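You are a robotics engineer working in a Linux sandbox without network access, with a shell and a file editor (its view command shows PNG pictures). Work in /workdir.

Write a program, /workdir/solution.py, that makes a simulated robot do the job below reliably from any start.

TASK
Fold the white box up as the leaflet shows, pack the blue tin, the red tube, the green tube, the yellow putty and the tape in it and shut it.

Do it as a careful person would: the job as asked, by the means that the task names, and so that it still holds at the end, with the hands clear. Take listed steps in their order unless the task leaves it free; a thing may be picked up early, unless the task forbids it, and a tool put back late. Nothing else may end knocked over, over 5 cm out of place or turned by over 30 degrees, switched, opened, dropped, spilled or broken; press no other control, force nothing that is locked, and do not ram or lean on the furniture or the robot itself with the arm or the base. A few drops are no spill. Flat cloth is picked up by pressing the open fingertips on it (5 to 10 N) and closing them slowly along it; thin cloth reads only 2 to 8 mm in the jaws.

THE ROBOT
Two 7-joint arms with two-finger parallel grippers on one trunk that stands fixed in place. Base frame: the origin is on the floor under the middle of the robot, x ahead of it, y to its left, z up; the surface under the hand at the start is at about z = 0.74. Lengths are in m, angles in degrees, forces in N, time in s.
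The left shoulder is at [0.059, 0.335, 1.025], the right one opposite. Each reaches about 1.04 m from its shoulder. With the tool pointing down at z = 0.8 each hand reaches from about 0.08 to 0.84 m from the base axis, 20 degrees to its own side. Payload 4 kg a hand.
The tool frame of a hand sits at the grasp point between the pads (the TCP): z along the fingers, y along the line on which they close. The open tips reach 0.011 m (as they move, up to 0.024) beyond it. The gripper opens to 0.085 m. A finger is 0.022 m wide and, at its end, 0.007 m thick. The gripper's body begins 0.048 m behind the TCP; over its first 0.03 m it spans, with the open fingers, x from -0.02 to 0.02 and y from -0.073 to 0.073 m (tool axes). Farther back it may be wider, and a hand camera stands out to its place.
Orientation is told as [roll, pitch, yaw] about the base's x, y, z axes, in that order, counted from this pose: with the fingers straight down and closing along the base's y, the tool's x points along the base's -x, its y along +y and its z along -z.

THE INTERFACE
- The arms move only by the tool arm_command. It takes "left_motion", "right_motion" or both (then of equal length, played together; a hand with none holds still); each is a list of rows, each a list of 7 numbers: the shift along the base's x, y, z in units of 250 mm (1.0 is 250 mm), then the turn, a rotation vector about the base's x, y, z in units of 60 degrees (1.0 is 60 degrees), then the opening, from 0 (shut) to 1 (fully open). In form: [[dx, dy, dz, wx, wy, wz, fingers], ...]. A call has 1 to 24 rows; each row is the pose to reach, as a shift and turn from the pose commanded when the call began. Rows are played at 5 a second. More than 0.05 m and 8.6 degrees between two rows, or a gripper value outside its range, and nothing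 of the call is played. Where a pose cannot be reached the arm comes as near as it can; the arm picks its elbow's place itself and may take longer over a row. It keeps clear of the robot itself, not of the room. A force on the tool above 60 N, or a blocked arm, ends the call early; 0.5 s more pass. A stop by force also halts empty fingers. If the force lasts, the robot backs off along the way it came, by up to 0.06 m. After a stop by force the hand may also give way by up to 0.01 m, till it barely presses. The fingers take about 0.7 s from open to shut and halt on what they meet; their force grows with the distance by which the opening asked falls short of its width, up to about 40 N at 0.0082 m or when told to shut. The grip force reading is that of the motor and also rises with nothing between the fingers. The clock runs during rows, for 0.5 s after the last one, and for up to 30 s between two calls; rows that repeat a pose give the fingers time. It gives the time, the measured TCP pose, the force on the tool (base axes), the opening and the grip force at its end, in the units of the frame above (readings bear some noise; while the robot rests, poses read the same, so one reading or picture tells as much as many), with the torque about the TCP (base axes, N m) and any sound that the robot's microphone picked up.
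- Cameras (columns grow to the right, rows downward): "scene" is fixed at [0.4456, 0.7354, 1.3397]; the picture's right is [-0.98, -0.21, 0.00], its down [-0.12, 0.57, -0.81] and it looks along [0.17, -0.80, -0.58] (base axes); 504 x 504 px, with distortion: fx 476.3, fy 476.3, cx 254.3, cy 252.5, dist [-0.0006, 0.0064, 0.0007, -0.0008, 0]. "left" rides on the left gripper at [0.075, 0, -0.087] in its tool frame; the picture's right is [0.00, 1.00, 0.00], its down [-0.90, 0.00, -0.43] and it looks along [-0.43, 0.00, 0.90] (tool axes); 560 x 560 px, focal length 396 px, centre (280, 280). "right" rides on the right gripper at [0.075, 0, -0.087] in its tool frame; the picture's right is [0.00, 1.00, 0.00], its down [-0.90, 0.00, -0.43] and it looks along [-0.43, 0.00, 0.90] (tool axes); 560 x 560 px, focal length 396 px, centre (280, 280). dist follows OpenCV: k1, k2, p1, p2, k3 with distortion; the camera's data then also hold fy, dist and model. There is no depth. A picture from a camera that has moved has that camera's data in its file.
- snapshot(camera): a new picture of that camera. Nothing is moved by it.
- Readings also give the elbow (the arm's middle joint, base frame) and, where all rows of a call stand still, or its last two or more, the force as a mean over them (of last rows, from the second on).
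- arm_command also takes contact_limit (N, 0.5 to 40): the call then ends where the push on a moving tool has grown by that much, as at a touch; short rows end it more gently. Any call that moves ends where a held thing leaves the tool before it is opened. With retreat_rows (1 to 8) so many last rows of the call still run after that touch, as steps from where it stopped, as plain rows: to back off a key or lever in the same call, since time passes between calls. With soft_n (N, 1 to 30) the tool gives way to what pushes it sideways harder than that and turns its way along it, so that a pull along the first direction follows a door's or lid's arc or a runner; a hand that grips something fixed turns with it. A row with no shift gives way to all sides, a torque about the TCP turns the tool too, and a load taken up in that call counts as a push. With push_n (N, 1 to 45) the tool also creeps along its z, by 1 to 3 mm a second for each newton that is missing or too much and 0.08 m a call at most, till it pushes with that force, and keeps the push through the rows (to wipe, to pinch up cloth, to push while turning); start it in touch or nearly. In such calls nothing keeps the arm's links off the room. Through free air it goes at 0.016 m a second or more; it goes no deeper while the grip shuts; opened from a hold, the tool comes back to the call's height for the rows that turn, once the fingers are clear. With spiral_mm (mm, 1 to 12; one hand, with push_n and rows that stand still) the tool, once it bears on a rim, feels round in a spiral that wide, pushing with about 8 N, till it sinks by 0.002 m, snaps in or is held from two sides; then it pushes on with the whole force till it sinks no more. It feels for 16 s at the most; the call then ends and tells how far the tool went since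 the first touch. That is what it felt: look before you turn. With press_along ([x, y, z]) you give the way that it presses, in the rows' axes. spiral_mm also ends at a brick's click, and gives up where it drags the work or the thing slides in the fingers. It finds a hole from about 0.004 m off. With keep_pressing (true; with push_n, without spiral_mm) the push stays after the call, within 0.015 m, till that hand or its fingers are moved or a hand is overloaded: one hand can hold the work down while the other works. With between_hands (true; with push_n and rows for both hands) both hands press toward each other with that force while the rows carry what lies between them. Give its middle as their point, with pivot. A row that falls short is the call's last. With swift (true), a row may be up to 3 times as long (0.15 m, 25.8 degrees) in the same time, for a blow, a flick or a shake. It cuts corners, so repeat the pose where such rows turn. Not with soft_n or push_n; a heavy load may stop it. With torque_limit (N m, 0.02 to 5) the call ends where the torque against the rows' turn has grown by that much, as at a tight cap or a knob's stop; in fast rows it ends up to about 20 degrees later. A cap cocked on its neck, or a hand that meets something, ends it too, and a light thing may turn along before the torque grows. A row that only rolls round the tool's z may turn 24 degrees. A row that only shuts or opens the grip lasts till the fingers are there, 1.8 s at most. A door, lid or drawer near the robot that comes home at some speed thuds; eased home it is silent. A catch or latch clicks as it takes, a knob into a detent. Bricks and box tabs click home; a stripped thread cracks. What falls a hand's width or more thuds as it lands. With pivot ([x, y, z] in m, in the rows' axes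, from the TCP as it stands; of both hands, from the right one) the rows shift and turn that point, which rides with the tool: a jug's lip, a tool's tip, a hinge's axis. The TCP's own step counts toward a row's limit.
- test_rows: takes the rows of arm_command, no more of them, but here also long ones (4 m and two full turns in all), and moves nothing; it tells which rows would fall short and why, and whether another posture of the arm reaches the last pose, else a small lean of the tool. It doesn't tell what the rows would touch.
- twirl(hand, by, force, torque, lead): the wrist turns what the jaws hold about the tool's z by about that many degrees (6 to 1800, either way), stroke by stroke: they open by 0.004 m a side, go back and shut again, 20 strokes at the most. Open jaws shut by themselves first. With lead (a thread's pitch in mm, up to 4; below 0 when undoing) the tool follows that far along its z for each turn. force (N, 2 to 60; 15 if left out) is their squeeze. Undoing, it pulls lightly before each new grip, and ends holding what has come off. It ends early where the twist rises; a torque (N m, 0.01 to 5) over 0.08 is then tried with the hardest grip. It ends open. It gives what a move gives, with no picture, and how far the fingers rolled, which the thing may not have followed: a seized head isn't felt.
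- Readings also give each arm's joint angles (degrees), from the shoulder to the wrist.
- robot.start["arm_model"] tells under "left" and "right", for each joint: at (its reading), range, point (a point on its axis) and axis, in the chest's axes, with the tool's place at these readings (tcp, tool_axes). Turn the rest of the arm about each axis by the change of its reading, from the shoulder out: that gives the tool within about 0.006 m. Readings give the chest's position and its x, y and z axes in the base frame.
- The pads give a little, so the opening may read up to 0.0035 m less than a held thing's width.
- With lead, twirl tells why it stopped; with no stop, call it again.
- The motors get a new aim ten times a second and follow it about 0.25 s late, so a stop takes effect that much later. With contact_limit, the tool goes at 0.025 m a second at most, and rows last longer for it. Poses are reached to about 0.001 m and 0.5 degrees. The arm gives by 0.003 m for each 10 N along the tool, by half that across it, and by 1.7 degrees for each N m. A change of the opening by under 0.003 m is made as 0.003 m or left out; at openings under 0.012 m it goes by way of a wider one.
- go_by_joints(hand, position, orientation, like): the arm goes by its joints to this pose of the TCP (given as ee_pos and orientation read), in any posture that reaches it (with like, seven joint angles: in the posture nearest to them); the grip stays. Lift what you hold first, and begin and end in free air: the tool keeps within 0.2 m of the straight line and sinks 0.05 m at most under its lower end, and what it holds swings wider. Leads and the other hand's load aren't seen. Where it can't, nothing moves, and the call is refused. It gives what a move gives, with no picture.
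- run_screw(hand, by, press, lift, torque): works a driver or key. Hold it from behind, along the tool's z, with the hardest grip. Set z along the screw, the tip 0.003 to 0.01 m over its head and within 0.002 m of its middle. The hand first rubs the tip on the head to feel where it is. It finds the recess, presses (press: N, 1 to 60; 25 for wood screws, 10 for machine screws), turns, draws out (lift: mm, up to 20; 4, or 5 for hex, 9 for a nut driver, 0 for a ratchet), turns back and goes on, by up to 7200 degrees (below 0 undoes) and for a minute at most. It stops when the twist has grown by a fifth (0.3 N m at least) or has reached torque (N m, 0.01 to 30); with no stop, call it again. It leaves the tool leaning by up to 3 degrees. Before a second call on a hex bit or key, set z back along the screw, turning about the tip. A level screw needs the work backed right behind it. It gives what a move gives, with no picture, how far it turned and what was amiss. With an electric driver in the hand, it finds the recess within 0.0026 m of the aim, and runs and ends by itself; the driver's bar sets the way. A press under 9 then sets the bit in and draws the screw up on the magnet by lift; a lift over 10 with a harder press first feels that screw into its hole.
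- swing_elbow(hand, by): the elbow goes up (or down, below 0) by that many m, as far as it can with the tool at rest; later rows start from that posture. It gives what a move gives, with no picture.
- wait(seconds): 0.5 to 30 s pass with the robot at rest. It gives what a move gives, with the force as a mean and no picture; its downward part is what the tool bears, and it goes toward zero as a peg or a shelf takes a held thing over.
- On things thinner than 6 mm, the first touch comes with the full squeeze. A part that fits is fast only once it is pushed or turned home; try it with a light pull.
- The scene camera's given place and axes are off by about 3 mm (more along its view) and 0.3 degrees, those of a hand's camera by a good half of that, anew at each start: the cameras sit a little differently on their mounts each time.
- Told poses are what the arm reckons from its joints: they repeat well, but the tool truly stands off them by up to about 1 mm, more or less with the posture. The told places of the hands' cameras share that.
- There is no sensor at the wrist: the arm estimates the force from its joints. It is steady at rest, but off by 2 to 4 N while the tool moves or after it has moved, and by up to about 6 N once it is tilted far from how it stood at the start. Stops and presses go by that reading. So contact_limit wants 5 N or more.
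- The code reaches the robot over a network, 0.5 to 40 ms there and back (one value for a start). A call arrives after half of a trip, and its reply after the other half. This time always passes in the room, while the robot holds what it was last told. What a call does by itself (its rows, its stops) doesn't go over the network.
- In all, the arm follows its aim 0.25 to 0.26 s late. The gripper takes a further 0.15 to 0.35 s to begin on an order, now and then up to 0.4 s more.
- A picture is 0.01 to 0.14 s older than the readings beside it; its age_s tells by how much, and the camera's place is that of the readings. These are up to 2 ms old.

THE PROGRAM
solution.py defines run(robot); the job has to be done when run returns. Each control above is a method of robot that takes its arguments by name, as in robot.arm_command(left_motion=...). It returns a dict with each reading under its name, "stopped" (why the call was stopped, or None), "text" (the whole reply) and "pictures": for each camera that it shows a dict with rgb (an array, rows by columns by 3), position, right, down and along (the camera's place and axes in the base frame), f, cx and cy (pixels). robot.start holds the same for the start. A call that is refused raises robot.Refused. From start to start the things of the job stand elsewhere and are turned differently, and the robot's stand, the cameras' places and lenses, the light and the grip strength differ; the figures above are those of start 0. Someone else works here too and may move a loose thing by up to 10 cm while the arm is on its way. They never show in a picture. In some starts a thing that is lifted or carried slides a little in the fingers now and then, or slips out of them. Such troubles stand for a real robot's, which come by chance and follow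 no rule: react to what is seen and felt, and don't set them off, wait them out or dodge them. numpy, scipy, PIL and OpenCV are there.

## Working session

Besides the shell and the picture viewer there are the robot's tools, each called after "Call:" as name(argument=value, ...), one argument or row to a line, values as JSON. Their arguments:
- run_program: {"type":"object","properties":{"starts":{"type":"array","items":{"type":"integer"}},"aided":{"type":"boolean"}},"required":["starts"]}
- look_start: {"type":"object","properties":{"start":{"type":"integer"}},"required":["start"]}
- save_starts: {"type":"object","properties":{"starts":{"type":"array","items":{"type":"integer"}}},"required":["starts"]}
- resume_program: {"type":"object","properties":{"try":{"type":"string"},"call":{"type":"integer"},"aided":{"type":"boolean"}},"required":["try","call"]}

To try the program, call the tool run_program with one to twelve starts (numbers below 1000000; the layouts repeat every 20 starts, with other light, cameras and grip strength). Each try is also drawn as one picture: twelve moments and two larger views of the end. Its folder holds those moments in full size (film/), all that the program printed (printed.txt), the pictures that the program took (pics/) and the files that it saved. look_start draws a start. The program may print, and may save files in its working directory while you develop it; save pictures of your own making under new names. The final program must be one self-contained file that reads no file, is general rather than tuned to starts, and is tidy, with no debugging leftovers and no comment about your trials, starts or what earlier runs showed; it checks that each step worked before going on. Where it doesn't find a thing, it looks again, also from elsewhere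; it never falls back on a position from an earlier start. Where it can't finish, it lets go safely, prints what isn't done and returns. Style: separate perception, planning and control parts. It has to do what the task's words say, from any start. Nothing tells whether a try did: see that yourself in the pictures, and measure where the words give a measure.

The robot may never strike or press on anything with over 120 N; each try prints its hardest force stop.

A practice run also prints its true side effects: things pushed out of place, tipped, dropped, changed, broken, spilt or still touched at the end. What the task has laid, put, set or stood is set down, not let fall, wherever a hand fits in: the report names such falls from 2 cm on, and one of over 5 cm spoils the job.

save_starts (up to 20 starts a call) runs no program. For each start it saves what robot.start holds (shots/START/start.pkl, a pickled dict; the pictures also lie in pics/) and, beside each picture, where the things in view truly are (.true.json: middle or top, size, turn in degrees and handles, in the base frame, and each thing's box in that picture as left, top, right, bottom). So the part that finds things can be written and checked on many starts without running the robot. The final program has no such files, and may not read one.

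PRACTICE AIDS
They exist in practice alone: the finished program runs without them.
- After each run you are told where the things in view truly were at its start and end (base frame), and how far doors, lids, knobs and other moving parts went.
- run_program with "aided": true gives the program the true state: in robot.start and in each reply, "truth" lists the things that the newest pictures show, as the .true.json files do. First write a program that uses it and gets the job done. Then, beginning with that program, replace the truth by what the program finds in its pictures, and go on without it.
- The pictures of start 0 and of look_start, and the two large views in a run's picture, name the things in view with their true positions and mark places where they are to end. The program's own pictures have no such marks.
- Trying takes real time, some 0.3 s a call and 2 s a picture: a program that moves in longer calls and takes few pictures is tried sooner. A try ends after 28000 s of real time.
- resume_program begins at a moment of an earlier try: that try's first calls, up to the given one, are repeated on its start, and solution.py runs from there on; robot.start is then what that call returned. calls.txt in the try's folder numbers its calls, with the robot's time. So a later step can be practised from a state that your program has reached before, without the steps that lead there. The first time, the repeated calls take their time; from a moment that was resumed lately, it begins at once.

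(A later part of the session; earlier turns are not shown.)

Call:
run_program(
  starts=[302,307,309,310,314,315,316,319,320,323,325,328],
)

```text
start 302: the program ran to its end; ended at 1167 s after 631 calls; force stops 0; side effects: none; picture: runs/071_start302/film.png
truly, at the start (base frame, m): white box middle [0.392, -0.035, 0.741], turned -1.0 degrees; blue tin middle [0.469, 0.357, 0.749], turned -51.0 degrees; white box inside top [0.392, -0.034, 0.742], turned -1.0 degrees; red tube middle [0.319, 0.32, 0.748], turned 2.0 degrees; green tube middle [0.426, -0.308, 0.748], turned 13.0 degrees; yellow putty middle [0.531, -0.31, 0.748], turned 142.0 degrees; tape middle [0.615, -0.345, 0.749], turned 118.0 degrees; white box lid middle [0.394, 0.16, 0.741], turned to 0.0 degrees (shut 90.0, open 0.0); white box right lid wing middle [0.49, 0.163, 0.741], turned to 0.0 degrees (shut 90.0, open 0.0); white box inner wall middle [0.39, -0.189, 0.741], turned to -0.0 degrees (shut 90.0, open 0.0); white box lid flap middle [0.395, 0.252, 0.741], turned to 0.0 degrees (shut 90.0, open 0.0); white box right front ear middle [0.496, -0.138, 0.741], turned to -0.0 degrees (shut 90.0, open 0.0); white box back wall middle [0.393, 0.065, 0.741], turned to -0.0 degrees (shut 90.0, open 0.0); white box wall top middle [0.39, -0.162, 0.741], turned to -0.0 degrees (shut 90.0, open 0.0); white box right back ear middle [0.498, 0.063, 0.741], turned to 0.0 degrees (shut 90.0, open 0.0); white box front wall middle [0.391, -0.135, 0.741], turned to -0.0 degrees (shut 90.0, open 0.0)
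truly, at the end (base frame, m): white box middle [0.379, -0.083, 0.741], turned 1.0 degrees; white box inside top [0.379, -0.082, 0.742], turned 1.0 degrees; white box wall top middle [0.38, -0.156, 0.79], turned to 86.7 degrees (shut 90.0, open 0.0); white box lid middle [0.379, -0.077, 0.79], turned to 92.3 degrees (shut 90.0, open 0.0); white box lid flap middle [0.38, -0.149, 0.77], turned to 87.4 degrees (shut 90.0, open 0.0); white box inner wall middle [0.38, -0.153, 0.766], turned to 92.4 degrees (shut 90.0, open 0.0); white box front wall middle [0.38, -0.159, 0.766], turned to 89.4 degrees (shut 90.0, open 0.0); white box back wall middle [0.378, -0.007, 0.766], turned to 87.4 degrees (shut 90.0, open 0.0); white box right back ear middle [0.433, -0.01, 0.765], turned to 89.4 degrees (shut 90.0, open 0.0); white box right front ear middle [0.432, -0.156, 0.766], turned to 89.6 degrees (shut 90.0, open 0.0); white box right lid wing middle [0.457, -0.079, 0.771], turned to 87.8 degrees (shut 90.0, open 0.0); white box left lid wing middle [0.301, -0.081, 0.771], turned to 88.1 degrees (shut 90.0, open 0.0); white box right side middle [0.46, -0.082, 0.766], turned to 89.7 degrees (shut 90.0, open 0.0); white box left side middle [0.297, -0.084, 0.766], turned to 89.1 degrees (shut 90.0, open 0.0); easel upright middle [0.427, -0.465, 0.748], turned -90.0 degrees; easel upright middle [0.427, -0.517, 0.748], turned -90.0 degrees
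truly, parts that move: white box lid turns from 90 (shut) to 0 (open) degrees: 0 at the start, -0.7 to 92.3 on the way, 92.3 at the end; white box right lid wing turns from 90 (shut) to 0 (open) degrees: 0 at the start, 0 to 142.4 on the way, 87.8 at the end; white box inner wall turns from 90 (shut) to 0 (open) degrees: -0 at the start, -0 to 123.8 on the way, 92.4 at the end; white box lid flap turns from 90 (shut) to 0 (open) degrees: 0 at the start, 0 to 108.4 on the way, 87.4 at the end; white box right front ear turns from 90 (shut) to 0 (open) degrees: -0 at the start, -13.3 to 142.2 on the way, 89.6 at the end; white box back wall turns from 90 (shut) to 0 (open) degrees: -0 at the start, -1.9 to 90.5 on the way, 87.4 at the end; white box wall top turns from 90 (shut) to 0 (open) degrees: -0 at the start, -3.3 to 91.1 on the way, 86.7 at the end; white box right back ear turns from 90 (shut) to 0 (open) degrees: 0 at the start, -13.3 to 151.5 on the way, 89.4 at the end
The box is folded, packed and shut.

start 307: the program ran to its end; ended at 1157 s after 635 calls; force stops 0; side effects: none; picture: runs/071_start307/film.png
truly, at the start (base frame, m): white box middle [0.566, 0.066, 0.741], turned 174.0 degrees; blue tin middle [0.626, 0.359, 0.749], turned -180.0 degrees; white box inside top [0.566, 0.065, 0.742], turned 174.0 degrees; red tube middle [0.496, 0.27, 0.748], turned 5.0 degrees; green tube middle [0.512, -0.267, 0.748], turned -4.0 degrees; yellow putty middle [0.511, -0.348, 0.748], turned 46.0 degrees; tape middle [0.772, -0.142, 0.749], turned 73.0 degrees; white box inner wall middle [0.583, 0.219, 0.741], turned to -0.0 degrees (shut 90.0, open 0.0); white box lid flap middle [0.533, -0.219, 0.741], turned to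 0.0 degrees (shut 90.0, open 0.0); white box wall top middle [0.58, 0.192, 0.741], turned to -0.0 degrees (shut 90.0, open 0.0); frame thumb nut middle [0.598, 0.43, 0.746], turned -90.0 degrees; white box front wall middle [0.577, 0.166, 0.741], turned to -0.0 degrees (shut 90.0, open 0.0); white box lid middle [0.544, -0.128, 0.741], turned to 0.0 degrees (shut 90.0, open 0.0); white box right lid wing middle [0.448, -0.12, 0.741], turned to 0.0 degrees (shut 90.0, open 0.0); white box right front ear middle [0.473, 0.179, 0.741], turned to -0.0 degrees (shut 90.0, open 0.0); frame thumb nut middle [0.652, 0.43, 0.746], turned -90.0 degrees
truly, at the end (base frame, m): white box middle [0.509, 0.085, 0.741], turned -180.0 degrees; white box wall top middle [0.509, 0.158, 0.79], turned to 84.0 degrees (shut 90.0, open 0.0); white box lid flap middle [0.509, 0.151, 0.774], turned to 88.5 degrees (shut 90.0, open 0.0); white box lid middle [0.509, 0.079, 0.792], turned to 90.9 degrees (shut 90.0, open 0.0); white box inner wall middle [0.509, 0.155, 0.766], turned to 95.1 degrees (shut 90.0, open 0.0); white box front wall middle [0.509, 0.161, 0.766], turned to 89.4 degrees (shut 90.0, open 0.0); white box back wall middle [0.51, 0.009, 0.766], turned to 87.3 degrees (shut 90.0, open 0.0); white box left back ear middle [0.564, 0.013, 0.766], turned to 89.4 degrees (shut 90.0, open 0.0); white box left front ear middle [0.561, 0.159, 0.766], turned to 89.6 degrees (shut 90.0, open 0.0); white box left lid wing middle [0.587, 0.083, 0.773], turned to 87.7 degrees (shut 90.0, open 0.0); white box right lid wing middle [0.431, 0.082, 0.773], turned to 87.7 degrees (shut 90.0, open 0.0); white box left side middle [0.591, 0.086, 0.766], turned to 89.3 degrees (shut 90.0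, open 0.0); white box right side middle [0.427, 0.085, 0.766], turned to 89.0 degrees (shut 90.0, open 0.0); frame thumb nut middle [0.598, 0.43, 0.746], turned -90.0 degrees; frame thumb nut middle [0.652, 0.43, 0.746], turned -90.0 degrees; cream window mount middle [0.503, 0.493, 0.755], turned -90.0 degrees
truly, parts that move: white box inner wall turns from 90 (shut) to 0 (open) degrees: -0 at the start, -0 to 123.4 on the way, 95.1 at the end; white box lid flap turns from 90 (shut) to 0 (open) degrees: 0 at the start, 0 to 104.4 on the way, 88.5 at the end; white box wall top turns from 90 (shut) to 0 (open) degrees: -0 at the start, -2.7 to 87.5 on the way, 84 at the end; white box front wall turns from 90 (shut) to 0 (open) degrees: -0 at the start, -1.5 to 91.7 on the way, 89.4 at the end; white box lid turns from 90 (shut) to 0 (open) degrees: 0 at the start, -0.7 to 90.9 on the way, 90.9 at the end; white box right lid wing turns from 90 (shut) to 0 (open) degrees: 0 at the start, 0 to 146.3 on the way, 87.7 at the end; white box right front ear turns from 90 (shut) to 0 (open) degrees: -0 at the start, -11.4 to 144.3 on the way, 89.6 at the end; white box left lid wing turns from 90 (shut) to 0 (open) degrees: 0 at the start, 0 to 142.4 on the way, 87.7 at the end
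The box is folded, packed and shut.

start 309: the program ran to its end; ended at 1094 s after 596 calls; force stops 0; side effects: none; picture: runs/071_start309/film.png
truly, at the start (base frame, m): white box middle [0.435, 0.039, 0.741], turned -179.0 degrees; blue tin middle [0.528, 0.34, 0.749], turned 142.0 degrees; white box inside top [0.435, 0.037, 0.742], turned -179.0 degrees; red tube middle [0.368, 0.287, 0.748], turned 13.0 degrees; green tube middle [0.438, -0.324, 0.748], turned 13.0 degrees; yellow putty middle [0.602, -0.139, 0.748], turned 39.0 degrees; tape middle [0.603, -0.275, 0.749], turned 103.0 degrees; white box inner wall middle [0.432, 0.192, 0.741], turned to -0.0 degrees (shut 90.0, open 0.0); white box left front ear middle [0.539, 0.142, 0.741], turned to -0.0 degrees (shut 90.0, open 0.0); white box wall top middle [0.433, 0.166, 0.741], turned to -0.0 degrees (shut 90.0, open 0.0); white box front wall middle [0.433, 0.139, 0.741], turned to -0.0 degrees (shut 90.0, open 0.0); white box left lid wing middle [0.535, -0.158, 0.741], turned to 0.0 degrees (shut 90.0, open 0.0); white box lid middle [0.439, -0.157, 0.741], turned to 0.0 degrees (shut 90.0, open 0.0); white box lid flap middle [0.441, -0.248, 0.741], turned to 0.0 degrees (shut 90.0, open 0.0); white box left back ear middle [0.542, -0.059, 0.741], turned to 0.0 degrees (shut 90.0, open 0.0); white box left side middle [0.541, 0.041, 0.741], turned to -0.0 degrees (shut 90.0, open 0.0)
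truly, at the end (base frame, m): white box middle [0.379, 0.087, 0.741], turned -178.0 degrees; white box inside top [0.38, 0.086, 0.742], turned -178.0 degrees; white box wall top middle [0.376, 0.16, 0.79], turned to 86.5 degrees (shut 90.0, open 0.0); white box lid middle [0.38, 0.081, 0.79], turned to 92.0 degrees (shut 90.0, open 0.0); white box lid flap middle [0.377, 0.153, 0.771], turned to 87.6 degrees (shut 90.0, open 0.0); white box inner wall middle [0.377, 0.157, 0.766], turned to 92.6 degrees (shut 90.0, open 0.0); white box front wall middle [0.376, 0.163, 0.766], turned to 89.4 degrees (shut 90.0, open 0.0); white box back wall middle [0.383, 0.011, 0.766], turned to 87.4 degrees (shut 90.0, open 0.0); white box left back ear middle [0.437, 0.017, 0.765], turned to 89.4 degrees (shut 90.0, open 0.0); white box left front ear middle [0.428, 0.162, 0.765], turned to 89.6 degrees (shut 90.0, open 0.0); white box left lid wing middle [0.457, 0.088, 0.772], turned to 87.9 degrees (shut 90.0, open 0.0); white box right lid wing middle [0.302, 0.081, 0.772], turned to 89.0 degrees (shut 90.0, open 0.0); white box left side middle [0.461, 0.091, 0.766], turned to 90.1 degrees (shut 90.0, open 0.0); white box right side middle [0.298, 0.084, 0.766], turned to 89.1 degrees (shut 90.0, open 0.0); box leaflet middle [0.769, 0.047, 0.873], turned -93.0 degrees; frame thumb nut middle [0.448, 0.48, 0.746], turned -90.0 degrees
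truly, parts that move: white box inner wall turns from 90 (shut) to 0 (open) degrees: -0 at the start, -0 to 122.4 on the way, 92.6 at the end; white box left front ear turns from 90 (shut) to 0 (open) degrees: -0 at the start, -14.9 to 140.4 on the way, 89.6 at the end; white box wall top turns from 90 (shut) to 0 (open) degrees: -0 at the start, -3.5 to 90.9 on the way, 86.5 at the end; white box front wall turns from 90 (shut) to 0 (open) degrees: -0 at the start, -2 to 90.7 on the way, 89.4 at the end; white box left lid wing turns from 90 (shut) to 0 (open) degrees: 0 at the start, 0 to 143.3 on the way, 87.9 at the end; white box lid turns from 90 (shut) to 0 (open) degrees: 0 at the start, -0.8 to 92 on the way, 92 at the end; white box lid flap turns from 90 (shut) to 0 (open) degrees: 0 at the start, 0 to 109 on the way, 87.6 at the end; white box left back ear turns from 90 (shut) to 0 (open) degrees: 0 at the start, -14.9 to 152.2 on the way, 89.4 at the end
The box is folded, packed and shut.

start 310: the program ran to its end; ended at 1157 s after 630 calls; force stops 0; side effects: none; picture: runs/071_start310/film.png
truly, at the start (base frame, m): white box middle [0.415, 0.078, 0.741], turned 145.0 degrees; blue tin middle [0.456, 0.401, 0.749], turned -78.0 degrees; white box inside top [0.414, 0.077, 0.742], turned 145.0 degrees; red tube middle [0.348, 0.34, 0.748], turned -34.0 degrees; green tube middle [0.409, -0.334, 0.748], turned 5.0 degrees; yellow putty middle [0.593, -0.204, 0.748], turned 117.0 degrees; tape middle [0.616, -0.332, 0.749], turned 129.0 degrees; white box inner wall middle [0.505, 0.204, 0.741], turned to -0.0 degrees (shut 90.0, open 0.0); white box wall top middle [0.489, 0.182, 0.741], turned to -0.0 degrees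 (shut 90.0, open 0.0); white box front wall middle [0.473, 0.16, 0.741], turned to -0.0 degrees (shut 90.0, open 0.0); white box left front ear middle [0.56, 0.1, 0.741], turned to -0.0 degrees (shut 90.0, open 0.0); white box right front ear middle [0.389, 0.222, 0.741], turned to -0.0 degrees (shut 90.0, open 0.0); box leaflet middle [0.711, 0.08, 0.873], turned -101.0 degrees; white box left side middle [0.501, 0.017, 0.741], turned to -0.0 degrees (shut 90.0, open 0.0); white box right side middle [0.329, 0.14, 0.741], turned to 0.0 degrees (shut 90.0, open 0.0); white box left lid wing middle [0.378, -0.139, 0.741], turned to 0.0 degrees (shut 90.0, open 0.0)
truly, at the end (base frame, m): white box middle [0.38, 0.086, 0.741], turned -180.0 degrees; white box inside top [0.38, 0.085, 0.742], turned -180.0 degrees; white box wall top middle [0.379, 0.159, 0.79], turned to 88.3 degrees (shut 90.0, open 0.0); white box lid middle [0.38, 0.08, 0.789], turned to 93.0 degrees (shut 90.0, open 0.0); white box lid flap middle [0.379, 0.152, 0.769], turned to 86.7 degrees (shut 90.0, open 0.0); white box back wall middle [0.38, 0.01, 0.766], turned to 87.5 degrees (shut 90.0, open 0.0); white box front wall middle [0.379, 0.162, 0.766], turned to 89.4 degrees (shut 90.0, open 0.0); white box inner wall middle [0.379, 0.156, 0.766], turned to 90.9 degrees (shut 90.0, open 0.0); white box left back ear middle [0.435, 0.014, 0.765], turned to 89.4 degrees (shut 90.0, open 0.0); white box left front ear middle [0.431, 0.159, 0.766], turned to 89.6 degrees (shut 90.0, open 0.0); white box left lid wing middle [0.458, 0.083, 0.77], turned to 87.8 degrees (shut 90.0, open 0.0); white box left side middle [0.461, 0.087, 0.766], turned to 89.7 degrees (shut 90.0, open 0.0); white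 box right lid wing middle [0.302, 0.083, 0.77], turned to 88.3 degrees (shut 90.0, open 0.0); white box right side middle [0.298, 0.086, 0.766], turned to 89.2 degrees (shut 90.0, open 0.0); box leaflet middle [0.711, 0.08, 0.873], turned -101.0 degrees; frame thumb nut middle [0.448, 0.48, 0.746], turned -90.0 degrees
truly, parts that move: white box inner wall turns from 90 (shut) to 0 (open) degrees: -0 at the start, -0 to 122.4 on the way, 90.9 at the end; white box wall top turns from 90 (shut) to 0 (open) degrees: -0 at the start, -3.5 to 91.7 on the way, 88.3 at the end; white box front wall turns from 90 (shut) to 0 (open) degrees: -0 at the start, -2 to 90.7 on the way, 89.4 at the end; white box left front ear turns from 90 (shut) to 0 (open) degrees: -0 at the start, -19.1 to 139.3 on the way, 89.6 at the end; white box right front ear turns from 90 (shut) to 0 (open) degrees: -0 at the start, -13.7 to 142.2 on the way, 89.6 at the end; white box left side turns from 90 (shut) to 0 (open) degrees: -0 at the start, -0 to 144.1 on the way, 89.7 at the end; white box right side turns from 90 (shut) to 0 (open) degrees: 0 at the start, 0 to 142.4 on the way, 89.2 at the end; white box left lid wing turns from 90 (shut) to 0 (open) degrees: 0 at the start, 0 to 145 on the way, 87.8 at the end
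The box is folded, packed and shut.

start 314: the program ran to its end; ended at 1157 s after 633 calls; force stops 0; side effects: none; picture: runs/071_start314/film.png
truly, at the start (base frame, m): white box middle [0.505, 0.094, 0.741], turned 133.0 degrees; blue tin middle [0.373, 0.259, 0.749], turned 163.0 degrees; white box inside top [0.504, 0.093, 0.742], turned 133.0 degrees; red tube middle [0.537, 0.378, 0.748], turned -18.0 degrees; green tube middle [0.508, -0.3, 0.748], turned 15.0 degrees; yellow putty middle [0.692, -0.234, 0.748], turned 8.0 degrees; tape middle [0.41, -0.211, 0.749], turned 95.0 degrees; white box right front ear middle [0.508, 0.241, 0.741], turned to -0.0 degrees (shut 90.0, open 0.0); white box inner wall middle [0.618, 0.199, 0.741], turned to -0.0 degrees (shut 90.0, open 0.0); white box wall top middle [0.598, 0.181, 0.741], turned to -0.0 degrees (shut 90.0, open 0.0); white box front wall middle [0.578, 0.162, 0.741], turned to -0.0 degrees (shut 90.0, open 0.0); white box left lid wing middle [0.425, -0.111, 0.741], turned to 0.0 degrees (shut 90.0, open 0.0); white box right side middle [0.433, 0.172, 0.741], turned to 0.0 degrees (shut 90.0, open 0.0); white box left back ear middle [0.504, -0.051, 0.741], turned to 0.0 degrees (shut 90.0, open 0.0); easel upright middle [0.477, -0.415, 0.748], turned -90.0 degrees; white box left front ear middle [0.651, 0.087, 0.741], turned to -0.0 degrees (shut 90.0, open 0.0)
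truly, at the end (base frame, m): white box middle [0.41, 0.089, 0.741], turned -178.0 degrees; white box inside top [0.41, 0.087, 0.742], turned -178.0 degrees; white box wall top middle [0.408, 0.162, 0.79], turned to 86.6 degrees (shut 90.0, open 0.0); white box lid middle [0.411, 0.082, 0.79], turned to 92.3 degrees (shut 90.0, open 0.0); white box lid flap middle [0.408, 0.155, 0.77], turned to 87.4 degrees (shut 90.0, open 0.0); white box inner wall middle [0.408, 0.158, 0.766], turned to 92.6 degrees (shut 90.0, open 0.0); white box front wall middle [0.408, 0.165, 0.766], turned to 89.4 degrees (shut 90.0, open 0.0); white box back wall middle [0.413, 0.012, 0.766], turned to 87.4 degrees (shut 90.0, open 0.0); white box left back ear middle [0.468, 0.018, 0.766], turned to 89.4 degrees (shut 90.0, open 0.0); white box left front ear middle [0.46, 0.163, 0.766], turned to 89.6 degrees (shut 90.0, open 0.0); white box left lid wing middle [0.488, 0.088, 0.771], turned to 87.8 degrees (shut 90.0, open 0.0); white box right lid wing middle [0.333, 0.083, 0.771], turned to 88.2 degrees (shut 90.0, open 0.0); white box left side middle [0.492, 0.092, 0.766], turned to 89.3 degrees (shut 90.0, open 0.0); white box right side middle [0.329, 0.086, 0.766], turned to 89.1 degrees (shut 90.0, open 0.0)
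truly, parts that move: white box right front ear turns from 90 (shut) to 0 (open) degrees: -0 at the start, -15.8 to 144.5 on the way, 89.6 at the end; white box inner wall turns from 90 (shut) to 0 (open) degrees: -0 at the start, -0 to 123 on the way, 92.6 at the end; white box wall top turns from 90 (shut) to 0 (open) degrees: -0 at the start, -3.2 to 90.2 on the way, 86.6 at the end; white box front wall turns from 90 (shut) to 0 (open) degrees: -0 at the start, -1.8 to 90.7 on the way, 89.4 at the end; white box left lid wing turns from 90 (shut) to 0 (open) degrees: 0 at the start, 0 to 143.5 on the way, 87.8 at the end; white box right side turns from 90 (shut) to 0 (open) degrees: 0 at the start, 0 to 143 on the way, 89.1 at the end; white box left back ear turns from 90 (shut) to 0 (open) degrees: 0 at the start, -14.8 to 149.2 on the way, 89.4 at the end; white box left front ear turns from 90 (shut) to 0 (open) degrees: -0 at the start, -14.8 to 140.9 on the way, 89.6 at the end
The box is folded, packed and shut.

start 315: the program ran to its end; ended at 1188 s after 659 calls; force stops 0; side effects: none; picture: runs/071_start315/film.png
truly, at the start (base frame, m): white box middle [0.675, 0.008, 0.741], turned 143.0 degrees; blue tin middle [0.672, 0.226, 0.749], turned 132.0 degrees; white box inside top [0.674, 0.007, 0.742], turned 143.0 degrees; red tube middle [0.556, 0.215, 0.748], turned -19.0 degrees; green tube middle [0.544, -0.317, 0.748], turned 8.0 degrees; yellow putty middle [0.646, -0.398, 0.748], turned -97.0 degrees; tape middle [0.739, -0.224, 0.749], turned -85.0 degrees; white box lid flap middle [0.502, -0.22, 0.741], turned to 0.0 degrees (shut 90.0, open 0.0); white box right front ear middle [0.652, 0.153,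 0.741], turned to -0.0 degrees (shut 90.0, open 0.0); white box right side middle [0.591, 0.072, 0.741], turned to -0.0 degrees (shut 90.0, open 0.0); frame thumb nut middle [0.598, 0.38, 0.746], turned -90.0 degrees; white box lid middle [0.557, -0.148, 0.741], turned to 0.0 degrees (shut 90.0, open 0.0); white box left lid wing middle [0.632, -0.208, 0.741], turned to 0.0 degrees (shut 90.0, open 0.0); white box right back ear middle [0.531, -0.007, 0.741], turned to 0.0 degrees (shut 90.0, open 0.0); white box right lid wing middle [0.479, -0.092, 0.741], turned to 0.0 degrees (shut 90.0, open 0.0); cream window mount middle [0.503, 0.443, 0.755], turned -90.0 degrees
truly, at the end (base frame, m): white box middle [0.512, 0.086, 0.741], turned -178.0 degrees; white box inside top [0.512, 0.084, 0.742], turned -178.0 degrees; white box wall top middle [0.509, 0.159, 0.79], turned to 85.7 degrees (shut 90.0, open 0.0); white box lid middle [0.512, 0.079, 0.791], turned to 91.8 degrees (shut 90.0, open 0.0); white box lid flap middle [0.509, 0.151, 0.772], turned to 87.8 degrees (shut 90.0, open 0.0); white box inner wall middle [0.509, 0.155, 0.766], turned to 93.4 degrees (shut 90.0, open 0.0); white box front wall middle [0.509, 0.161, 0.766], turned to 89.4 degrees (shut 90.0, open 0.0); white box back wall middle [0.514, 0.009, 0.766], turned to 87.4 degrees (shut 90.0, open 0.0); white box left back ear middle [0.569, 0.015, 0.766], turned to 89.4 degrees (shut 90.0, open 0.0); white box left front ear middle [0.561, 0.16, 0.766], turned to 89.6 degrees (shut 90.0, open 0.0); white box left lid wing middle [0.59, 0.086, 0.772], turned to 87.8 degrees (shut 90.0, open 0.0); white box right lid wing middle [0.434, 0.08, 0.772], turned to 87.9 degrees (shut 90.0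, open 0.0); white box left side middle [0.593, 0.089, 0.766], turned to 89.4 degrees (shut 90.0, open 0.0); white box right side middle [0.43, 0.083, 0.766], turned to 89.1 degrees (shut 90.0, open 0.0); frame thumb nut middle [0.598, 0.38, 0.746], turned -90.0 degrees; frame thumb nut middle [0.652, 0.38, 0.746], turned -90.0 degrees
truly, parts that move: white box lid flap turns from 90 (shut) to 0 (open) degrees: 0 at the start, 0 to 108.2 on the way, 87.8 at the end; white box right front ear turns from 90 (shut) to 0 (open) degrees: -0 at the start, -14.4 to 143.2 on the way, 89.6 at the end; white box right side turns from 90 (shut) to 0 (open) degrees: -0 at the start, -0 to 142.7 on the way, 89.1 at the end; white box lid turns from 90 (shut) to 0 (open) degrees: 0 at the start, -1.1 to 91.8 on the way, 91.8 at the end; white box left lid wing turns from 90 (shut) to 0 (open) degrees: 0 at the start, 0 to 141.9 on the way, 87.8 at the end; white box right back ear turns from 90 (shut) to 0 (open) degrees: 0 at the start, -14.4 to 152.9 on the way, 89.4 at the end; white box right lid wing turns from 90 (shut) to 0 (open) degrees: 0 at the start, 0 to 147.3 on the way, 87.9 at the end; white box back wall turns from 90 (shut) to 0 (open) degrees: -0 at the start, -1.7 to 90.5 on the way, 87.4 at the end
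The box is folded, packed and shut.

start 316: the program ran to its end; ended at 1289 s after 723 calls; force stops 0; side effects: none; picture: runs/071_start316/film.png
truly, at the start (base frame, m): white box middle [0.551, 0.129, 0.741], turned -18.0 degrees; blue tin middle [0.36, 0.273, 0.749], turned 99.0 degrees; white box inside top [0.552, 0.13, 0.742], turned -18.0 degrees; red tube middle [0.546, 0.428, 0.748], turned 2.0 degrees; green tube middle [0.458, -0.073, 0.748], turned 34.0 degrees; yellow putty middle [0.667, -0.252, 0.748], turned 38.0 degrees; tape middle [0.42, -0.267, 0.749], turned 46.0 degrees; white box left back ear middle [0.482, 0.256, 0.741], turned to 0.0 degrees (shut 90.0, open 0.0); white box inner wall middle [0.503, -0.017, 0.741], turned to -0.0 degrees (shut 90.0, open 0.0); white box left lid wing middle [0.522, 0.348, 0.741], turned to 0.0 degrees (shut 90.0, open 0.0); white box wall top middle [0.512, 0.008, 0.741], turned to -0.0 degrees (shut 90.0, open 0.0); white box left side middle [0.451, 0.162, 0.741], turned to -0.0 degrees (shut 90.0, open 0.0); white box back wall middle [0.583, 0.224, 0.741], turned to -0.0 degrees (shut 90.0, open 0.0); white box right front ear middle [0.62, -0.001, 0.741], turned to -0.0 degrees (shut 90.0, open 0.0); white box front wall middle [0.52, 0.034, 0.741], turned to -0.0 degrees (shut 90.0, open 0.0); white box lid middle [0.612, 0.315, 0.741], turned to 0.0 degrees (shut 90.0, open 0.0)
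truly, at the end (base frame, m): white box middle [0.409, -0.088, 0.741], turned -1.0 degrees; white box inside top [0.409, -0.087, 0.742], turned -1.0 degrees; white box wall top middle [0.408, -0.161, 0.79], turned to 83.8 degrees (shut 90.0, open 0.0); white box lid middle [0.409, -0.082, 0.79], turned to 91.9 degrees (shut 90.0, open 0.0); white box lid flap middle [0.408, -0.154, 0.771], turned to 87.8 degrees (shut 90.0, open 0.0); white box inner wall middle [0.408, -0.158, 0.766], turned to 95.3 degrees (shut 90.0, open 0.0); white box front wall middle [0.408, -0.164, 0.766], turned to 89.4 degrees (shut 90.0, open 0.0); white box back wall middle [0.411, -0.011, 0.766], turned to 87.8 degrees (shut 90.0, open 0.0); white box right back ear middle [0.466, -0.016, 0.766], turned to 89.4 degrees (shut 90.0, open 0.0); white box right front ear middle [0.46, -0.162, 0.766], turned to 89.6 degrees (shut 90.0, open 0.0); white box right lid wing middle [0.487, -0.087, 0.771], turned to 87.7 degrees (shut 90.0, open 0.0); white box left lid wing middle [0.331, -0.084, 0.771], turned to 87.8 degrees (shut 90.0, open 0.0); white box right side middle [0.491, -0.089, 0.766], turned to 89.1 degrees (shut 90.0, open 0.0); white box left side middle [0.328, -0.086, 0.766], turned to 89.1 degrees (shut 90.0, open 0.0); easel upright middle [0.477, -0.365, 0.748], turned -90.0 degrees; easel upright middle [0.477, -0.417, 0.748], turned -90.0 degrees
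truly, parts that move: white box left back ear turns from 90 (shut) to 0 (open) degrees: 0 at the start, -14.1 to 151 on the way, 89.4 at the end; white box inner wall turns from 90 (shut) to 0 (open) degrees: -0 at the start, -0 to 123.1 on the way, 95.3 at the end; white box left lid wing turns from 90 (shut) to 0 (open) degrees: 0 at the start, 0 to 147.2 on the way, 87.8 at the end; white box wall top turns from 90 (shut) to 0 (open) degrees: -0 at the start, -3.3 to 88 on the way, 83.8 at the end; white box left side turns from 90 (shut) to 0 (open) degrees: -0 at the start, -0 to 142.6 on the way, 89.1 at the end; white box back wall turns from 90 (shut) to 0 (open) degrees: -0 at the start, -2.7 to 90.5 on the way, 87.8 at the end; white box right front ear turns from 90 (shut) to 0 (open) degrees: -0 at the start, -19.2 to 140.5 on the way, 89.6 at the end; white box front wall turns from 90 (shut) to 0 (open) degrees: -0 at the start, -1.8 to 90.7 on the way, 89.4 at the end
The box is folded, packed and shut.

start 319: the program ran to its end; ended at 1200 s after 637 calls; force stops 0; side effects: none; picture: runs/071_start319/film.png
truly, at the start (base frame, m): white box middle [0.426, -0.009, 0.741], turned -152.0 degrees; blue tin middle [0.615, 0.348, 0.749], turned -59.0 degrees; white box inside top [0.427, -0.01, 0.742], turned -152.0 degrees; red tube middle [0.418, 0.253, 0.748], turned -15.0 degrees; green tube middle [0.417, -0.396, 0.748], turned -28.0 degrees; yellow putty middle [0.607, -0.405, 0.748], turned 179.0 degrees; tape middle [0.67, -0.261, 0.749], turned -63.0 degrees; white box lid flap middle [0.562, -0.261, 0.741], turned to 0.0 degrees (shut 90.0, open 0.0); white box right lid wing middle [0.436, -0.229, 0.741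], turned to 0.0 degrees (shut 90.0, open 0.0); white box lid middle [0.519, -0.181, 0.741], turned to 0.0 degrees (shut 90.0, open 0.0); easel upright middle [0.477, -0.515, 0.748], turned -90.0 degrees; white box left front ear middle [0.471, 0.131, 0.741], turned to -0.0 degrees (shut 90.0, open 0.0); box leaflet middle [0.731, 0.074, 0.873], turned -92.0 degrees; top clamp middle [0.648, -0.545, 0.749], turned -90.0 degrees; white box left side middle [0.519, 0.041, 0.741], turned to -0.0 degrees (shut 90.0, open 0.0); white box left lid wing middle [0.605, -0.138, 0.741], turned to 0.0 degrees (shut 90.0, open 0.0)
truly, at the end (base frame, m): white box middle [0.409, 0.086, 0.741], turned -180.0 degrees; white box inside top [0.409, 0.085, 0.742], turned -180.0 degrees; white box wall top middle [0.408, 0.159, 0.79], turned to 86.8 degrees (shut 90.0, open 0.0); white box lid middle [0.409, 0.08, 0.79], turned to 92.1 degrees (shut 90.0, open 0.0); white box lid flap middle [0.408, 0.152, 0.771], turned to 87.5 degrees (shut 90.0, open 0.0); white box inner wall middle [0.408, 0.156, 0.766], turned to 92.4 degrees (shut 90.0, open 0.0); white box front wall middle [0.408, 0.162, 0.766], turned to 89.4 degrees (shut 90.0, open 0.0); white box back wall middle [0.409, 0.009, 0.766], turned to 87.4 degrees (shut 90.0, open 0.0); white box left back ear middle [0.464, 0.014, 0.766], turned to 89.4 degrees (shut 90.0, open 0.0); white box left front ear middle [0.461, 0.159, 0.766], turned to 89.6 degrees (shut 90.0, open 0.0); white box left lid wing middle [0.487, 0.084, 0.772], turned to 87.8 degrees (shut 90.0, open 0.0); white box right lid wing middle [0.331, 0.083, 0.772], turned to 88.1 degrees (shut 90.0, open 0.0); white box left side middle [0.49, 0.087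, 0.766], turned to 89.3 degrees (shut 90.0, open 0.0); white box right side middle [0.327, 0.086, 0.766], turned to 89.1 degrees (shut 90.0, open 0.0); box leaflet middle [0.731, 0.074, 0.873], turned -92.0 degrees; frame thumb nut middle [0.498, 0.43, 0.746], turned -90.0 degrees
truly, parts that move: white box lid flap turns from 90 (shut) to 0 (open) degrees: 0 at the start, 0 to 107.7 on the way, 87.5 at the end; white box right lid wing turns from 90 (shut) to 0 (open) degrees: 0 at the start, 0 to 147.5 on the way, 88.1 at the end; white box lid turns from 90 (shut) to 0 (open) degrees: 0 at the start, -0.8 to 92.1 on the way, 92.1 at the end; white box left front ear turns from 90 (shut) to 0 (open) degrees: -0 at the start, -14.1 to 141 on the way, 89.6 at the end; white box left side turns from 90 (shut) to 0 (open) degrees: -0 at the start, -0 to 142.7 on the way, 89.3 at the end; white box left lid wing turns from 90 (shut) to 0 (open) degrees: 0 at the start, 0 to 143.2 on the way, 87.8 at the end; white box right back ear turns from 90 (shut) to 0 (open) degrees: 0 at the start, -14.1 to 150.7 on the way, 89.4 at the end; white box back wall turns from 90 (shut) to 0 (open) degrees: -0 at the start, -1.8 to 90.5 on the way, 87.4 at the end
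The box is folded, packed and shut.

start 320: the program ran to its end; ended at 1121 s after 606 calls; force stops 0; side effects: none; picture: runs/071_start320/film.png
truly, at the start (base frame, m): white box middle [0.667, 0.048, 0.741], turned 143.0 degrees; blue tin middle [0.655, 0.324, 0.749], turned -92.0 degrees; white box inside top [0.666, 0.046, 0.742], turned 143.0 degrees; red tube middle [0.53, 0.303, 0.748], turned -18.0 degrees; green tube middle [0.503, -0.265, 0.748], turned -8.0 degrees; yellow putty middle [0.624, -0.333, 0.748], turned -124.0 degrees; tape middle [0.665, -0.253, 0.749], turned 2.0 degrees; white box lid flap middle [0.493, -0.18, 0.741], turned to 0.0 degrees (shut 90.0, open 0.0); white box right front ear middle [0.645, 0.192, 0.741], turned to -0.0 degrees (shut 90.0, open 0.0); white box lid middle [0.548, -0.108, 0.741], turned to 0.0 degrees (shut 90.0, open 0.0); white box right side middle [0.583, 0.112, 0.741], turned to -0.0 degrees (shut 90.0, open 0.0); white box left lid wing middle [0.622, -0.169, 0.741], turned to 0.0 degrees (shut 90.0, open 0.0); frame thumb nut middle [0.598, 0.43, 0.746], turned -90.0 degrees; white box right lid wing middle [0.47, -0.052, 0.741], turned to 0.0 degrees (shut 90.0, open 0.0); frame thumb nut middle [0.652, 0.43, 0.746], turned -90.0 degrees; cream window mount middle [0.503, 0.493, 0.755], turned -90.0 degrees
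truly, at the end (base frame, m): white box middle [0.511, 0.087, 0.741], turned -179.0 degrees; white box inside top [0.511, 0.086, 0.742], turned -179.0 degrees; white box wall top middle [0.509, 0.16, 0.79], turned to 87.3 degrees (shut 90.0, open 0.0); white box lid middle [0.511, 0.081, 0.789], turned to 93.1 degrees (shut 90.0, open 0.0); white box lid flap middle [0.51, 0.153, 0.768], turned to 86.6 degrees (shut 90.0, open 0.0); white box front wall middle [0.509, 0.163, 0.766], turned to 89.4 degrees (shut 90.0, open 0.0); white box inner wall middle [0.509, 0.157, 0.766], turned to 91.8 degrees (shut 90.0, open 0.0); white box back wall middle [0.513, 0.011, 0.766], turned to 87.6 degrees (shut 90.0, open 0.0); white box left back ear middle [0.567, 0.016, 0.765], turned to 89.5 degrees (shut 90.0, open 0.0); white box left front ear middle [0.561, 0.162, 0.765], turned to 89.6 degrees (shut 90.0, open 0.0); white box left lid wing middle [0.589, 0.086, 0.77], turned to 87.9 degrees (shut 90.0, open 0.0); white box left side middle [0.592, 0.089, 0.766], turned to 90.1 degrees (shut 90.0, open 0.0); white box right lid wing middle [0.434, 0.082, 0.77], turned to 88.7 degrees (shut 90.0, open 0.0); white box right side middle [0.43, 0.085, 0.766], turned to 89.2 degrees (shut 90.0, open 0.0); frame thumb nut middle [0.598, 0.43, 0.746], turned -90.0 degrees; frame thumb nut middle [0.652, 0.43, 0.746], turned -90.0 degrees
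truly, parts that move: white box lid flap turns from 90 (shut) to 0 (open) degrees: 0 at the start, 0 to 107.6 on the way, 86.6 at the end; white box right front ear turns from 90 (shut) to 0 (open) degrees: -0 at the start, -13.8 to 142.2 on the way, 89.6 at the end; white box lid turns from 90 (shut) to 0 (open) degrees: 0 at the start, -0.9 to 93.1 on the way, 93.1 at the end; white box right side turns from 90 (shut) to 0 (open) degrees: -0 at the start, -0 to 142.4 on the way, 89.2 at the end; white box left lid wing turns from 90 (shut) to 0 (open) degrees: 0 at the start, 0 to 142.8 on the way, 87.9 at the end; white box right lid wing turns from 90 (shut) to 0 (open) degrees: 0 at the start, 0 to 148.8 on the way, 88.7 at the end; white box back wall turns from 90 (shut) to 0 (open) degrees: -0 at the start, -1.8 to 90.5 on the way, 87.6 at the end; white box left back ear turns from 90 (shut) to 0 (open) degrees: 0 at the start, -13.7 to 152 on the way, 89.5 at the end
The box is folded, packed and shut.

start 323: the program ran to its end; ended at 1161 s after 650 calls; force stops 0; side effects: none; picture: runs/071_start323/film.png
truly, at the start (base frame, m): white box middle [0.568, -0.062, 0.741], turned -171.0 degrees; blue tin middle [0.694, 0.313, 0.749], turned 65.0 degrees; white box inside top [0.569, -0.064, 0.742], turned -171.0 degrees; red tube middle [0.543, 0.262, 0.748], turned 30.0 degrees; green tube middle [0.522, -0.397, 0.748], turned 6.0 degrees; yellow putty middle [0.756, -0.193, 0.748], turned 161.0 degrees; tape middle [0.736, -0.429, 0.749], turned -87.0 degrees; white box right lid wing middle [0.506, -0.274, 0.741], turned to 0.0 degrees (shut 90.0, open 0.0); white box right back ear middle [0.48, -0.177, 0.741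], turned to 0.0 degrees (shut 90.0, open 0.0); white box lid middle [0.6, -0.255, 0.741], turned to 0.0 degrees (shut 90.0, open 0.0); white box back wall middle [0.584, -0.161, 0.741], turned to -0.0 degrees (shut 90.0, open 0.0); white box right side middle [0.464, -0.079, 0.741], turned to -0.0 degrees (shut 90.0, open 0.0); white box lid flap middle [0.614, -0.345, 0.741], turned to 0.0 degrees (shut 90.0, open 0.0); white box right front ear middle [0.448, 0.022, 0.741], turned to -0.0 degrees (shut 90.0, open 0.0); white box inner wall middle [0.544, 0.09, 0.741], turned to -0.0 degrees (shut 90.0, open 0.0); white box left lid wing middle [0.695, -0.243, 0.741], turned to 0.0 degrees (shut 90.0, open 0.0)
truly, at the end (base frame, m): white box middle [0.512, 0.087, 0.741], turned -178.0 degrees; white box inside top [0.512, 0.086, 0.742], turned -178.0 degrees; white box wall top middle [0.509, 0.16, 0.79], turned to 84.3 degrees (shut 90.0, open 0.0); white box lid middle [0.512, 0.081, 0.79], turned to 92.5 degrees (shut 90.0, open 0.0); white box lid flap middle [0.509, 0.153, 0.77], turned to 87.2 degrees (shut 90.0, open 0.0); white box inner wall middle [0.509, 0.157, 0.766], turned to 94.8 degrees (shut 90.0, open 0.0); white box front wall middle [0.509, 0.163, 0.766], turned to 89.4 degrees (shut 90.0, open 0.0); white box back wall middle [0.515, 0.011, 0.766], turned to 87.4 degrees (shut 90.0, open 0.0); white box left back ear middle [0.569, 0.017, 0.766], turned to 89.4 degrees (shut 90.0, open 0.0); white box left front ear middle [0.561, 0.162, 0.766], turned to 89.6 degrees (shut 90.0, open 0.0); white box left lid wing middle [0.59, 0.087, 0.771], turned to 87.8 degrees (shut 90.0, open 0.0); white box left side middle [0.593, 0.091, 0.766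], turned to 89.5 degrees (shut 90.0, open 0.0); white box right lid wing middle [0.434, 0.081, 0.771], turned to 88.1 degrees (shut 90.0, open 0.0); white box right side middle [0.43, 0.084, 0.766], turned to 89.2 degrees (shut 90.0, open 0.0); frame thumb nut middle [0.598, 0.43, 0.746], turned -90.0 degrees; cream window mount middle [0.503, 0.493, 0.755], turned -90.0 degrees
truly, parts that move: white box right lid wing turns from 90 (shut) to 0 (open) degrees: 0 at the start, 0 to 148.4 on the way, 88.1 at the end; white box right back ear turns from 90 (shut) to 0 (open) degrees: 0 at the start, -14 to 152.4 on the way, 89.4 at the end; white box lid turns from 90 (shut) to 0 (open) degrees: 0 at the start, -1 to 92.5 on the way, 92.5 at the end; white box back wall turns from 90 (shut) to 0 (open) degrees: -0 at the start, -2.2 to 90.5 on the way, 87.4 at the end; white box right side turns from 90 (shut) to 0 (open) degrees: -0 at the start, -0 to 142.5 on the way, 89.2 at the end; white box lid flap turns from 90 (shut) to 0 (open) degrees: 0 at the start, 0 to 108 on the way, 87.2 at the end; white box right front ear turns from 90 (shut) to 0 (open) degrees: -0 at the start, -14 to 143.7 on the way, 89.6 at the end; white box inner wall turns from 90 (shut) to 0 (open) degrees: -0 at the start, -0 to 123.1 on the way, 94.8 at the end
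The box is folded, packed and shut.

start 325: the program ran to its end; ended at 1188 s after 627 calls; force stops 0; side effects: none; picture: runs/071_start325/film.png
truly, at the start (base frame, m): white box middle [0.448, 0.22, 0.741], turned 152.0 degrees; blue tin middle [0.51, 0.501, 0.749], turned -8.0 degrees; white box inside top [0.448, 0.219, 0.742], turned 152.0 degrees; red tube middle [0.368, 0.442, 0.748], turned -17.0 degrees; green tube middle [0.474, -0.214, 0.748], turned 30.0 degrees; yellow putty middle [0.458, -0.099, 0.748], turned -54.0 degrees; tape middle [0.71, -0.189, 0.749], turned 7.0 degrees; white box left lid wing middle [0.44, -0.001, 0.741], turned to 0.0 degrees (shut 90.0, open 0.0); white box left back ear middle [0.495, 0.083, 0.741], turned to 0.0 degrees (shut 90.0, open 0.0); white box inner wall middle [0.521, 0.356, 0.741], turned to -0.0 degrees (shut 90.0, open 0.0); white box wall top middle [0.508, 0.332, 0.741], turned to -0.0 degrees (shut 90.0, open 0.0); white box front wall middle [0.495, 0.308, 0.741], turned to -0.0 degrees (shut 90.0, open 0.0); white box lid middle [0.357, 0.047, 0.741], turned to -0.0 degrees (shut 90.0, open 0.0); white box lid flap middle [0.314, -0.033, 0.741], turned to 0.0 degrees (shut 90.0, open 0.0); white box left front ear middle [0.589, 0.26, 0.741], turned to -0.0 degrees (shut 90.0, open 0.0); white box right front ear middle [0.403, 0.359, 0.741], turned to -0.0 degrees (shut 90.0, open 0.0)
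truly, at the end (base frame, m): white box middle [0.409, 0.087, 0.741], turned -179.0 degrees; white box inside top [0.409, 0.086, 0.742], turned -179.0 degrees; white box wall top middle [0.408, 0.16, 0.79], turned to 86.5 degrees (shut 90.0, open 0.0); white box lid middle [0.409, 0.081, 0.79], turned to 92.5 degrees (shut 90.0, open 0.0); white box lid flap middle [0.408, 0.153, 0.77], turned to 87.2 degrees (shut 90.0, open 0.0); white box inner wall middle [0.408, 0.157, 0.766], turned to 92.6 degrees (shut 90.0, open 0.0); white box front wall middle [0.408, 0.163, 0.766], turned to 89.4 degrees (shut 90.0, open 0.0); white box back wall middle [0.41, 0.01, 0.766], turned to 87.4 degrees (shut 90.0, open 0.0); white box left back ear middle [0.464, 0.015, 0.765], turned to 89.4 degrees (shut 90.0, open 0.0); white box left front ear middle [0.46, 0.16, 0.765], turned to 89.6 degrees (shut 90.0, open 0.0); white box left lid wing middle [0.487, 0.085, 0.771], turned to 87.9 degrees (shut 90.0, open 0.0); white box right lid wing middle [0.331, 0.083, 0.771], turned to 88.5 degrees (shut 90.0, open 0.0); white box left side middle [0.49, 0.088, 0.766], turned to 89.8 degrees (shut 90.0, open 0.0); white box right side middle [0.327, 0.086, 0.766], turned to 89.2 degrees (shut 90.0, open 0.0); box leaflet middle [0.752, 0.209, 0.873], turned -98.0 degrees
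truly, parts that move: white box left lid wing turns from 90 (shut) to 0 (open) degrees: 0 at the start, 0 to 145.3 on the way, 87.9 at the end; white box left back ear turns from 90 (shut) to 0 (open) degrees: 0 at the start, -14.1 to 151 on the way, 89.4 at the end; white box inner wall turns from 90 (shut) to 0 (open) degrees: -0 at the start, -0 to 122.9 on the way, 92.6 at the end; white box wall top turns from 90 (shut) to 0 (open) degrees: -0 at the start, -3.6 to 90.3 on the way, 86.5 at the end; white box front wall turns from 90 (shut) to 0 (open) degrees: -0 at the start, -2.1 to 90.8 on the way, 89.4 at the end; white box lid turns from 90 (shut) to 0 (open) degrees: -0 at the start, -1 to 92.5 on the way, 92.5 at the end; white box lid flap turns from 90 (shut) to 0 (open) degrees: 0 at the start, 0 to 108.5 on the way, 87.2 at the end; white box left front ear turns from 90 (shut) to 0 (open) degrees: -0 at the start, -14.2 to 140.3 on the way, 89.6 at the end
The box is folded, packed and shut.

start 328: the program ran to its end; ended at 1277 s after 720 calls; force stops 0; side effects: none; picture: runs/071_start328/film.png
truly, at the start (base frame, m): white box middle [0.557, 0.173, 0.741], turned 159.0 degrees; blue tin middle [0.632, 0.479, 0.749], turned -177.0 degrees; white box inside top [0.557, 0.171, 0.742], turned 159.0 degrees; red tube middle [0.482, 0.393, 0.748], turned -7.0 degrees; green tube middle [0.486, -0.141, 0.748], turned -12.0 degrees; yellow putty middle [0.675, -0.058, 0.748], turned -104.0 degrees; tape middle [0.606, -0.209, 0.749], turned -114.0 degrees; white box right front ear middle [0.495, 0.306, 0.741], turned to -0.0 degrees (shut 90.0, open 0.0); white box wall top middle [0.603, 0.291, 0.741], turned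 to -0.0 degrees (shut 90.0, open 0.0); white box inner wall middle [0.612, 0.316, 0.741], turned to -0.0 degrees (shut 90.0, open 0.0); white box front wall middle [0.593, 0.266, 0.741], turned to -0.0 degrees (shut 90.0, open 0.0); white box right side middle [0.459, 0.211, 0.741], turned to -0.0 degrees (shut 90.0, open 0.0); white box lid flap middle [0.454, -0.095, 0.741], turned to 0.0 degrees (shut 90.0, open 0.0); white box lid middle [0.487, -0.01, 0.741], turned to -0.0 degrees (shut 90.0, open 0.0); white box left front ear middle [0.692, 0.23, 0.741], turned to -0.0 degrees (shut 90.0, open 0.0); white box right lid wing middle [0.396, 0.022, 0.741], turned to 0.0 degrees (shut 90.0, open 0.0)
truly, at the end (base frame, m): white box middle [0.509, 0.086, 0.741], turned -180.0 degrees; white box inside top [0.509, 0.084, 0.742], turned -180.0 degrees; white box wall top middle [0.509, 0.159, 0.79], turned to 87.7 degrees (shut 90.0, open 0.0); white box lid middle [0.509, 0.079, 0.79], turned to 92.7 degrees (shut 90.0, open 0.0); white box lid flap middle [0.509, 0.151, 0.769], turned to 87.0 degrees (shut 90.0, open 0.0); white box front wall middle [0.509, 0.161, 0.766], turned to 89.4 degrees (shut 90.0, open 0.0); white box inner wall middle [0.509, 0.155, 0.766], turned to 91.4 degrees (shut 90.0, open 0.0); white box back wall middle [0.509, 0.009, 0.766], turned to 87.4 degrees (shut 90.0, open 0.0); white box left back ear middle [0.564, 0.013, 0.765], turned to 89.4 degrees (shut 90.0, open 0.0); white box left front ear middle [0.561, 0.159, 0.766], turned to 89.6 degrees (shut 90.0, open 0.0); white box right back ear middle [0.454, 0.012, 0.766], turned to 89.4 degrees (shut 90.0, open 0.0); white box left lid wing middle [0.587, 0.083, 0.771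], turned to 87.8 degrees (shut 90.0, open 0.0); white box left side middle [0.59, 0.086, 0.766], turned to 89.7 degrees (shut 90.0, open 0.0); white box right lid wing middle [0.431, 0.082, 0.771], turned to 88.9 degrees (shut 90.0, open 0.0); white box right side middle [0.427, 0.085, 0.766], turned to 89.2 degrees (shut 90.0, open 0.0); box leaflet middle [0.914, 0.141, 0.873], turned -89.0 degrees
truly, parts that move: white box right front ear turns from 90 (shut) to 0 (open) degrees: -0 at the start, -14.6 to 144.8 on the way, 89.6 at the end; white box wall top turns from 90 (shut) to 0 (open) degrees: -0 at the start, -4.2 to 91.4 on the way, 87.7 at the end; white box inner wall turns from 90 (shut) to 0 (open) degrees: -0 at the start, -0 to 123.3 on the way, 91.4 at the end; white box front wall turns from 90 (shut) to 0 (open) degrees: -0 at the start, -2.6 to 90.9 on the way, 89.4 at the end; white box right side turns from 90 (shut) to 0 (open) degrees: -0 at the start, -0 to 142.8 on the way, 89.2 at the end; white box lid flap turns from 90 (shut) to 0 (open) degrees: 0 at the start, 0 to 108.6 on the way, 87 at the end; white box lid turns from 90 (shut) to 0 (open) degrees: -0 at the start, -1.1 to 92.7 on the way, 92.7 at the end; white box left front ear turns from 90 (shut) to 0 (open) degrees: -0 at the start, -17.3 to 141 on the way, 89.6 at the end
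The box is folded, packed and shut.
```

```bash
cd /workdir && cat src/[0-5]*.py | cmp - solution.py && echo "solution.py = src" ; ls runs/071_start302 runs/071_start302/film; ls runs/071_start302/pics | sort -n | tail -9 | tr '\n' ' '; echo; sed -n '1,6p;560,566p' runs/071_start302/calls.txt | cut -c1-220; for d in runs/071*; do echo "$d: $(cat $d/printed.txt) | untwists $(grep -c go_by_joints $d/calls.txt) | pics $(ls $d/pics/*.png | wc -l)"; done
```

```text
solution.py = src
runs/071_start302:
calls.txt
film
film.png
pics
printed.txt
solution.py

runs/071_start302/film:
00_0s.png
01_54s.png
02_87s.png
03_126s.png
04_181s.png
05_255s.png
06_398s.png
07_555s.png
08_766s.png
09_894s.png
10_1045s.png
11_1167s.png
652_right.png 655_right.json 655_right.png 658_right.json 658_right.png 686_right.json 686_right.png 687_left.json 687_left.png 
1 1.8 s go_by_joints
2 5.1 s go_by_joints
3 5.8 s arm_command
4 6.6 s swing_elbow
5 7.4 s swing_elbow
6 8.4 s wait
560 1045.2 s snapshot
561 1049.7 s arm_command
562 1050.5 s swing_elbow
563 1052.6 s arm_command
564 1053.4 s swing_elbow
565 1053.4 s snapshot
566 1057.0 s arm_command
runs/071_start302: The box is folded, packed and shut. | untwists 6 | pics 68
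runs/071_start307: The box is folded, packed and shut. | untwists 4 | pics 62
runs/071_start309: The box is folded, packed and shut. | untwists 4 | pics 58
runs/071_start310: The box is folded, packed and shut. | untwists 4 | pics 65
runs/071_start314: The box is folded, packed and shut. | untwists 4 | pics 62
runs/071_start315: The box is folded, packed and shut. | untwists 6 | pics 70
runs/071_start316: The box is folded, packed and shut. | untwists 8 | pics 79
runs/071_start319: The box is folded, packed and shut. | untwists 6 | pics 64
runs/071_start320: The box is folded, packed and shut. | untwists 4 | pics 59
runs/071_start323: The box is folded, packed and shut. | untwists 4 | pics 68
runs/071_start325: The box is folded, packed and shut. | untwists 4 | pics 65
runs/071_start328: The box is folded, packed and shut. | untwists 4 | pics 78
```

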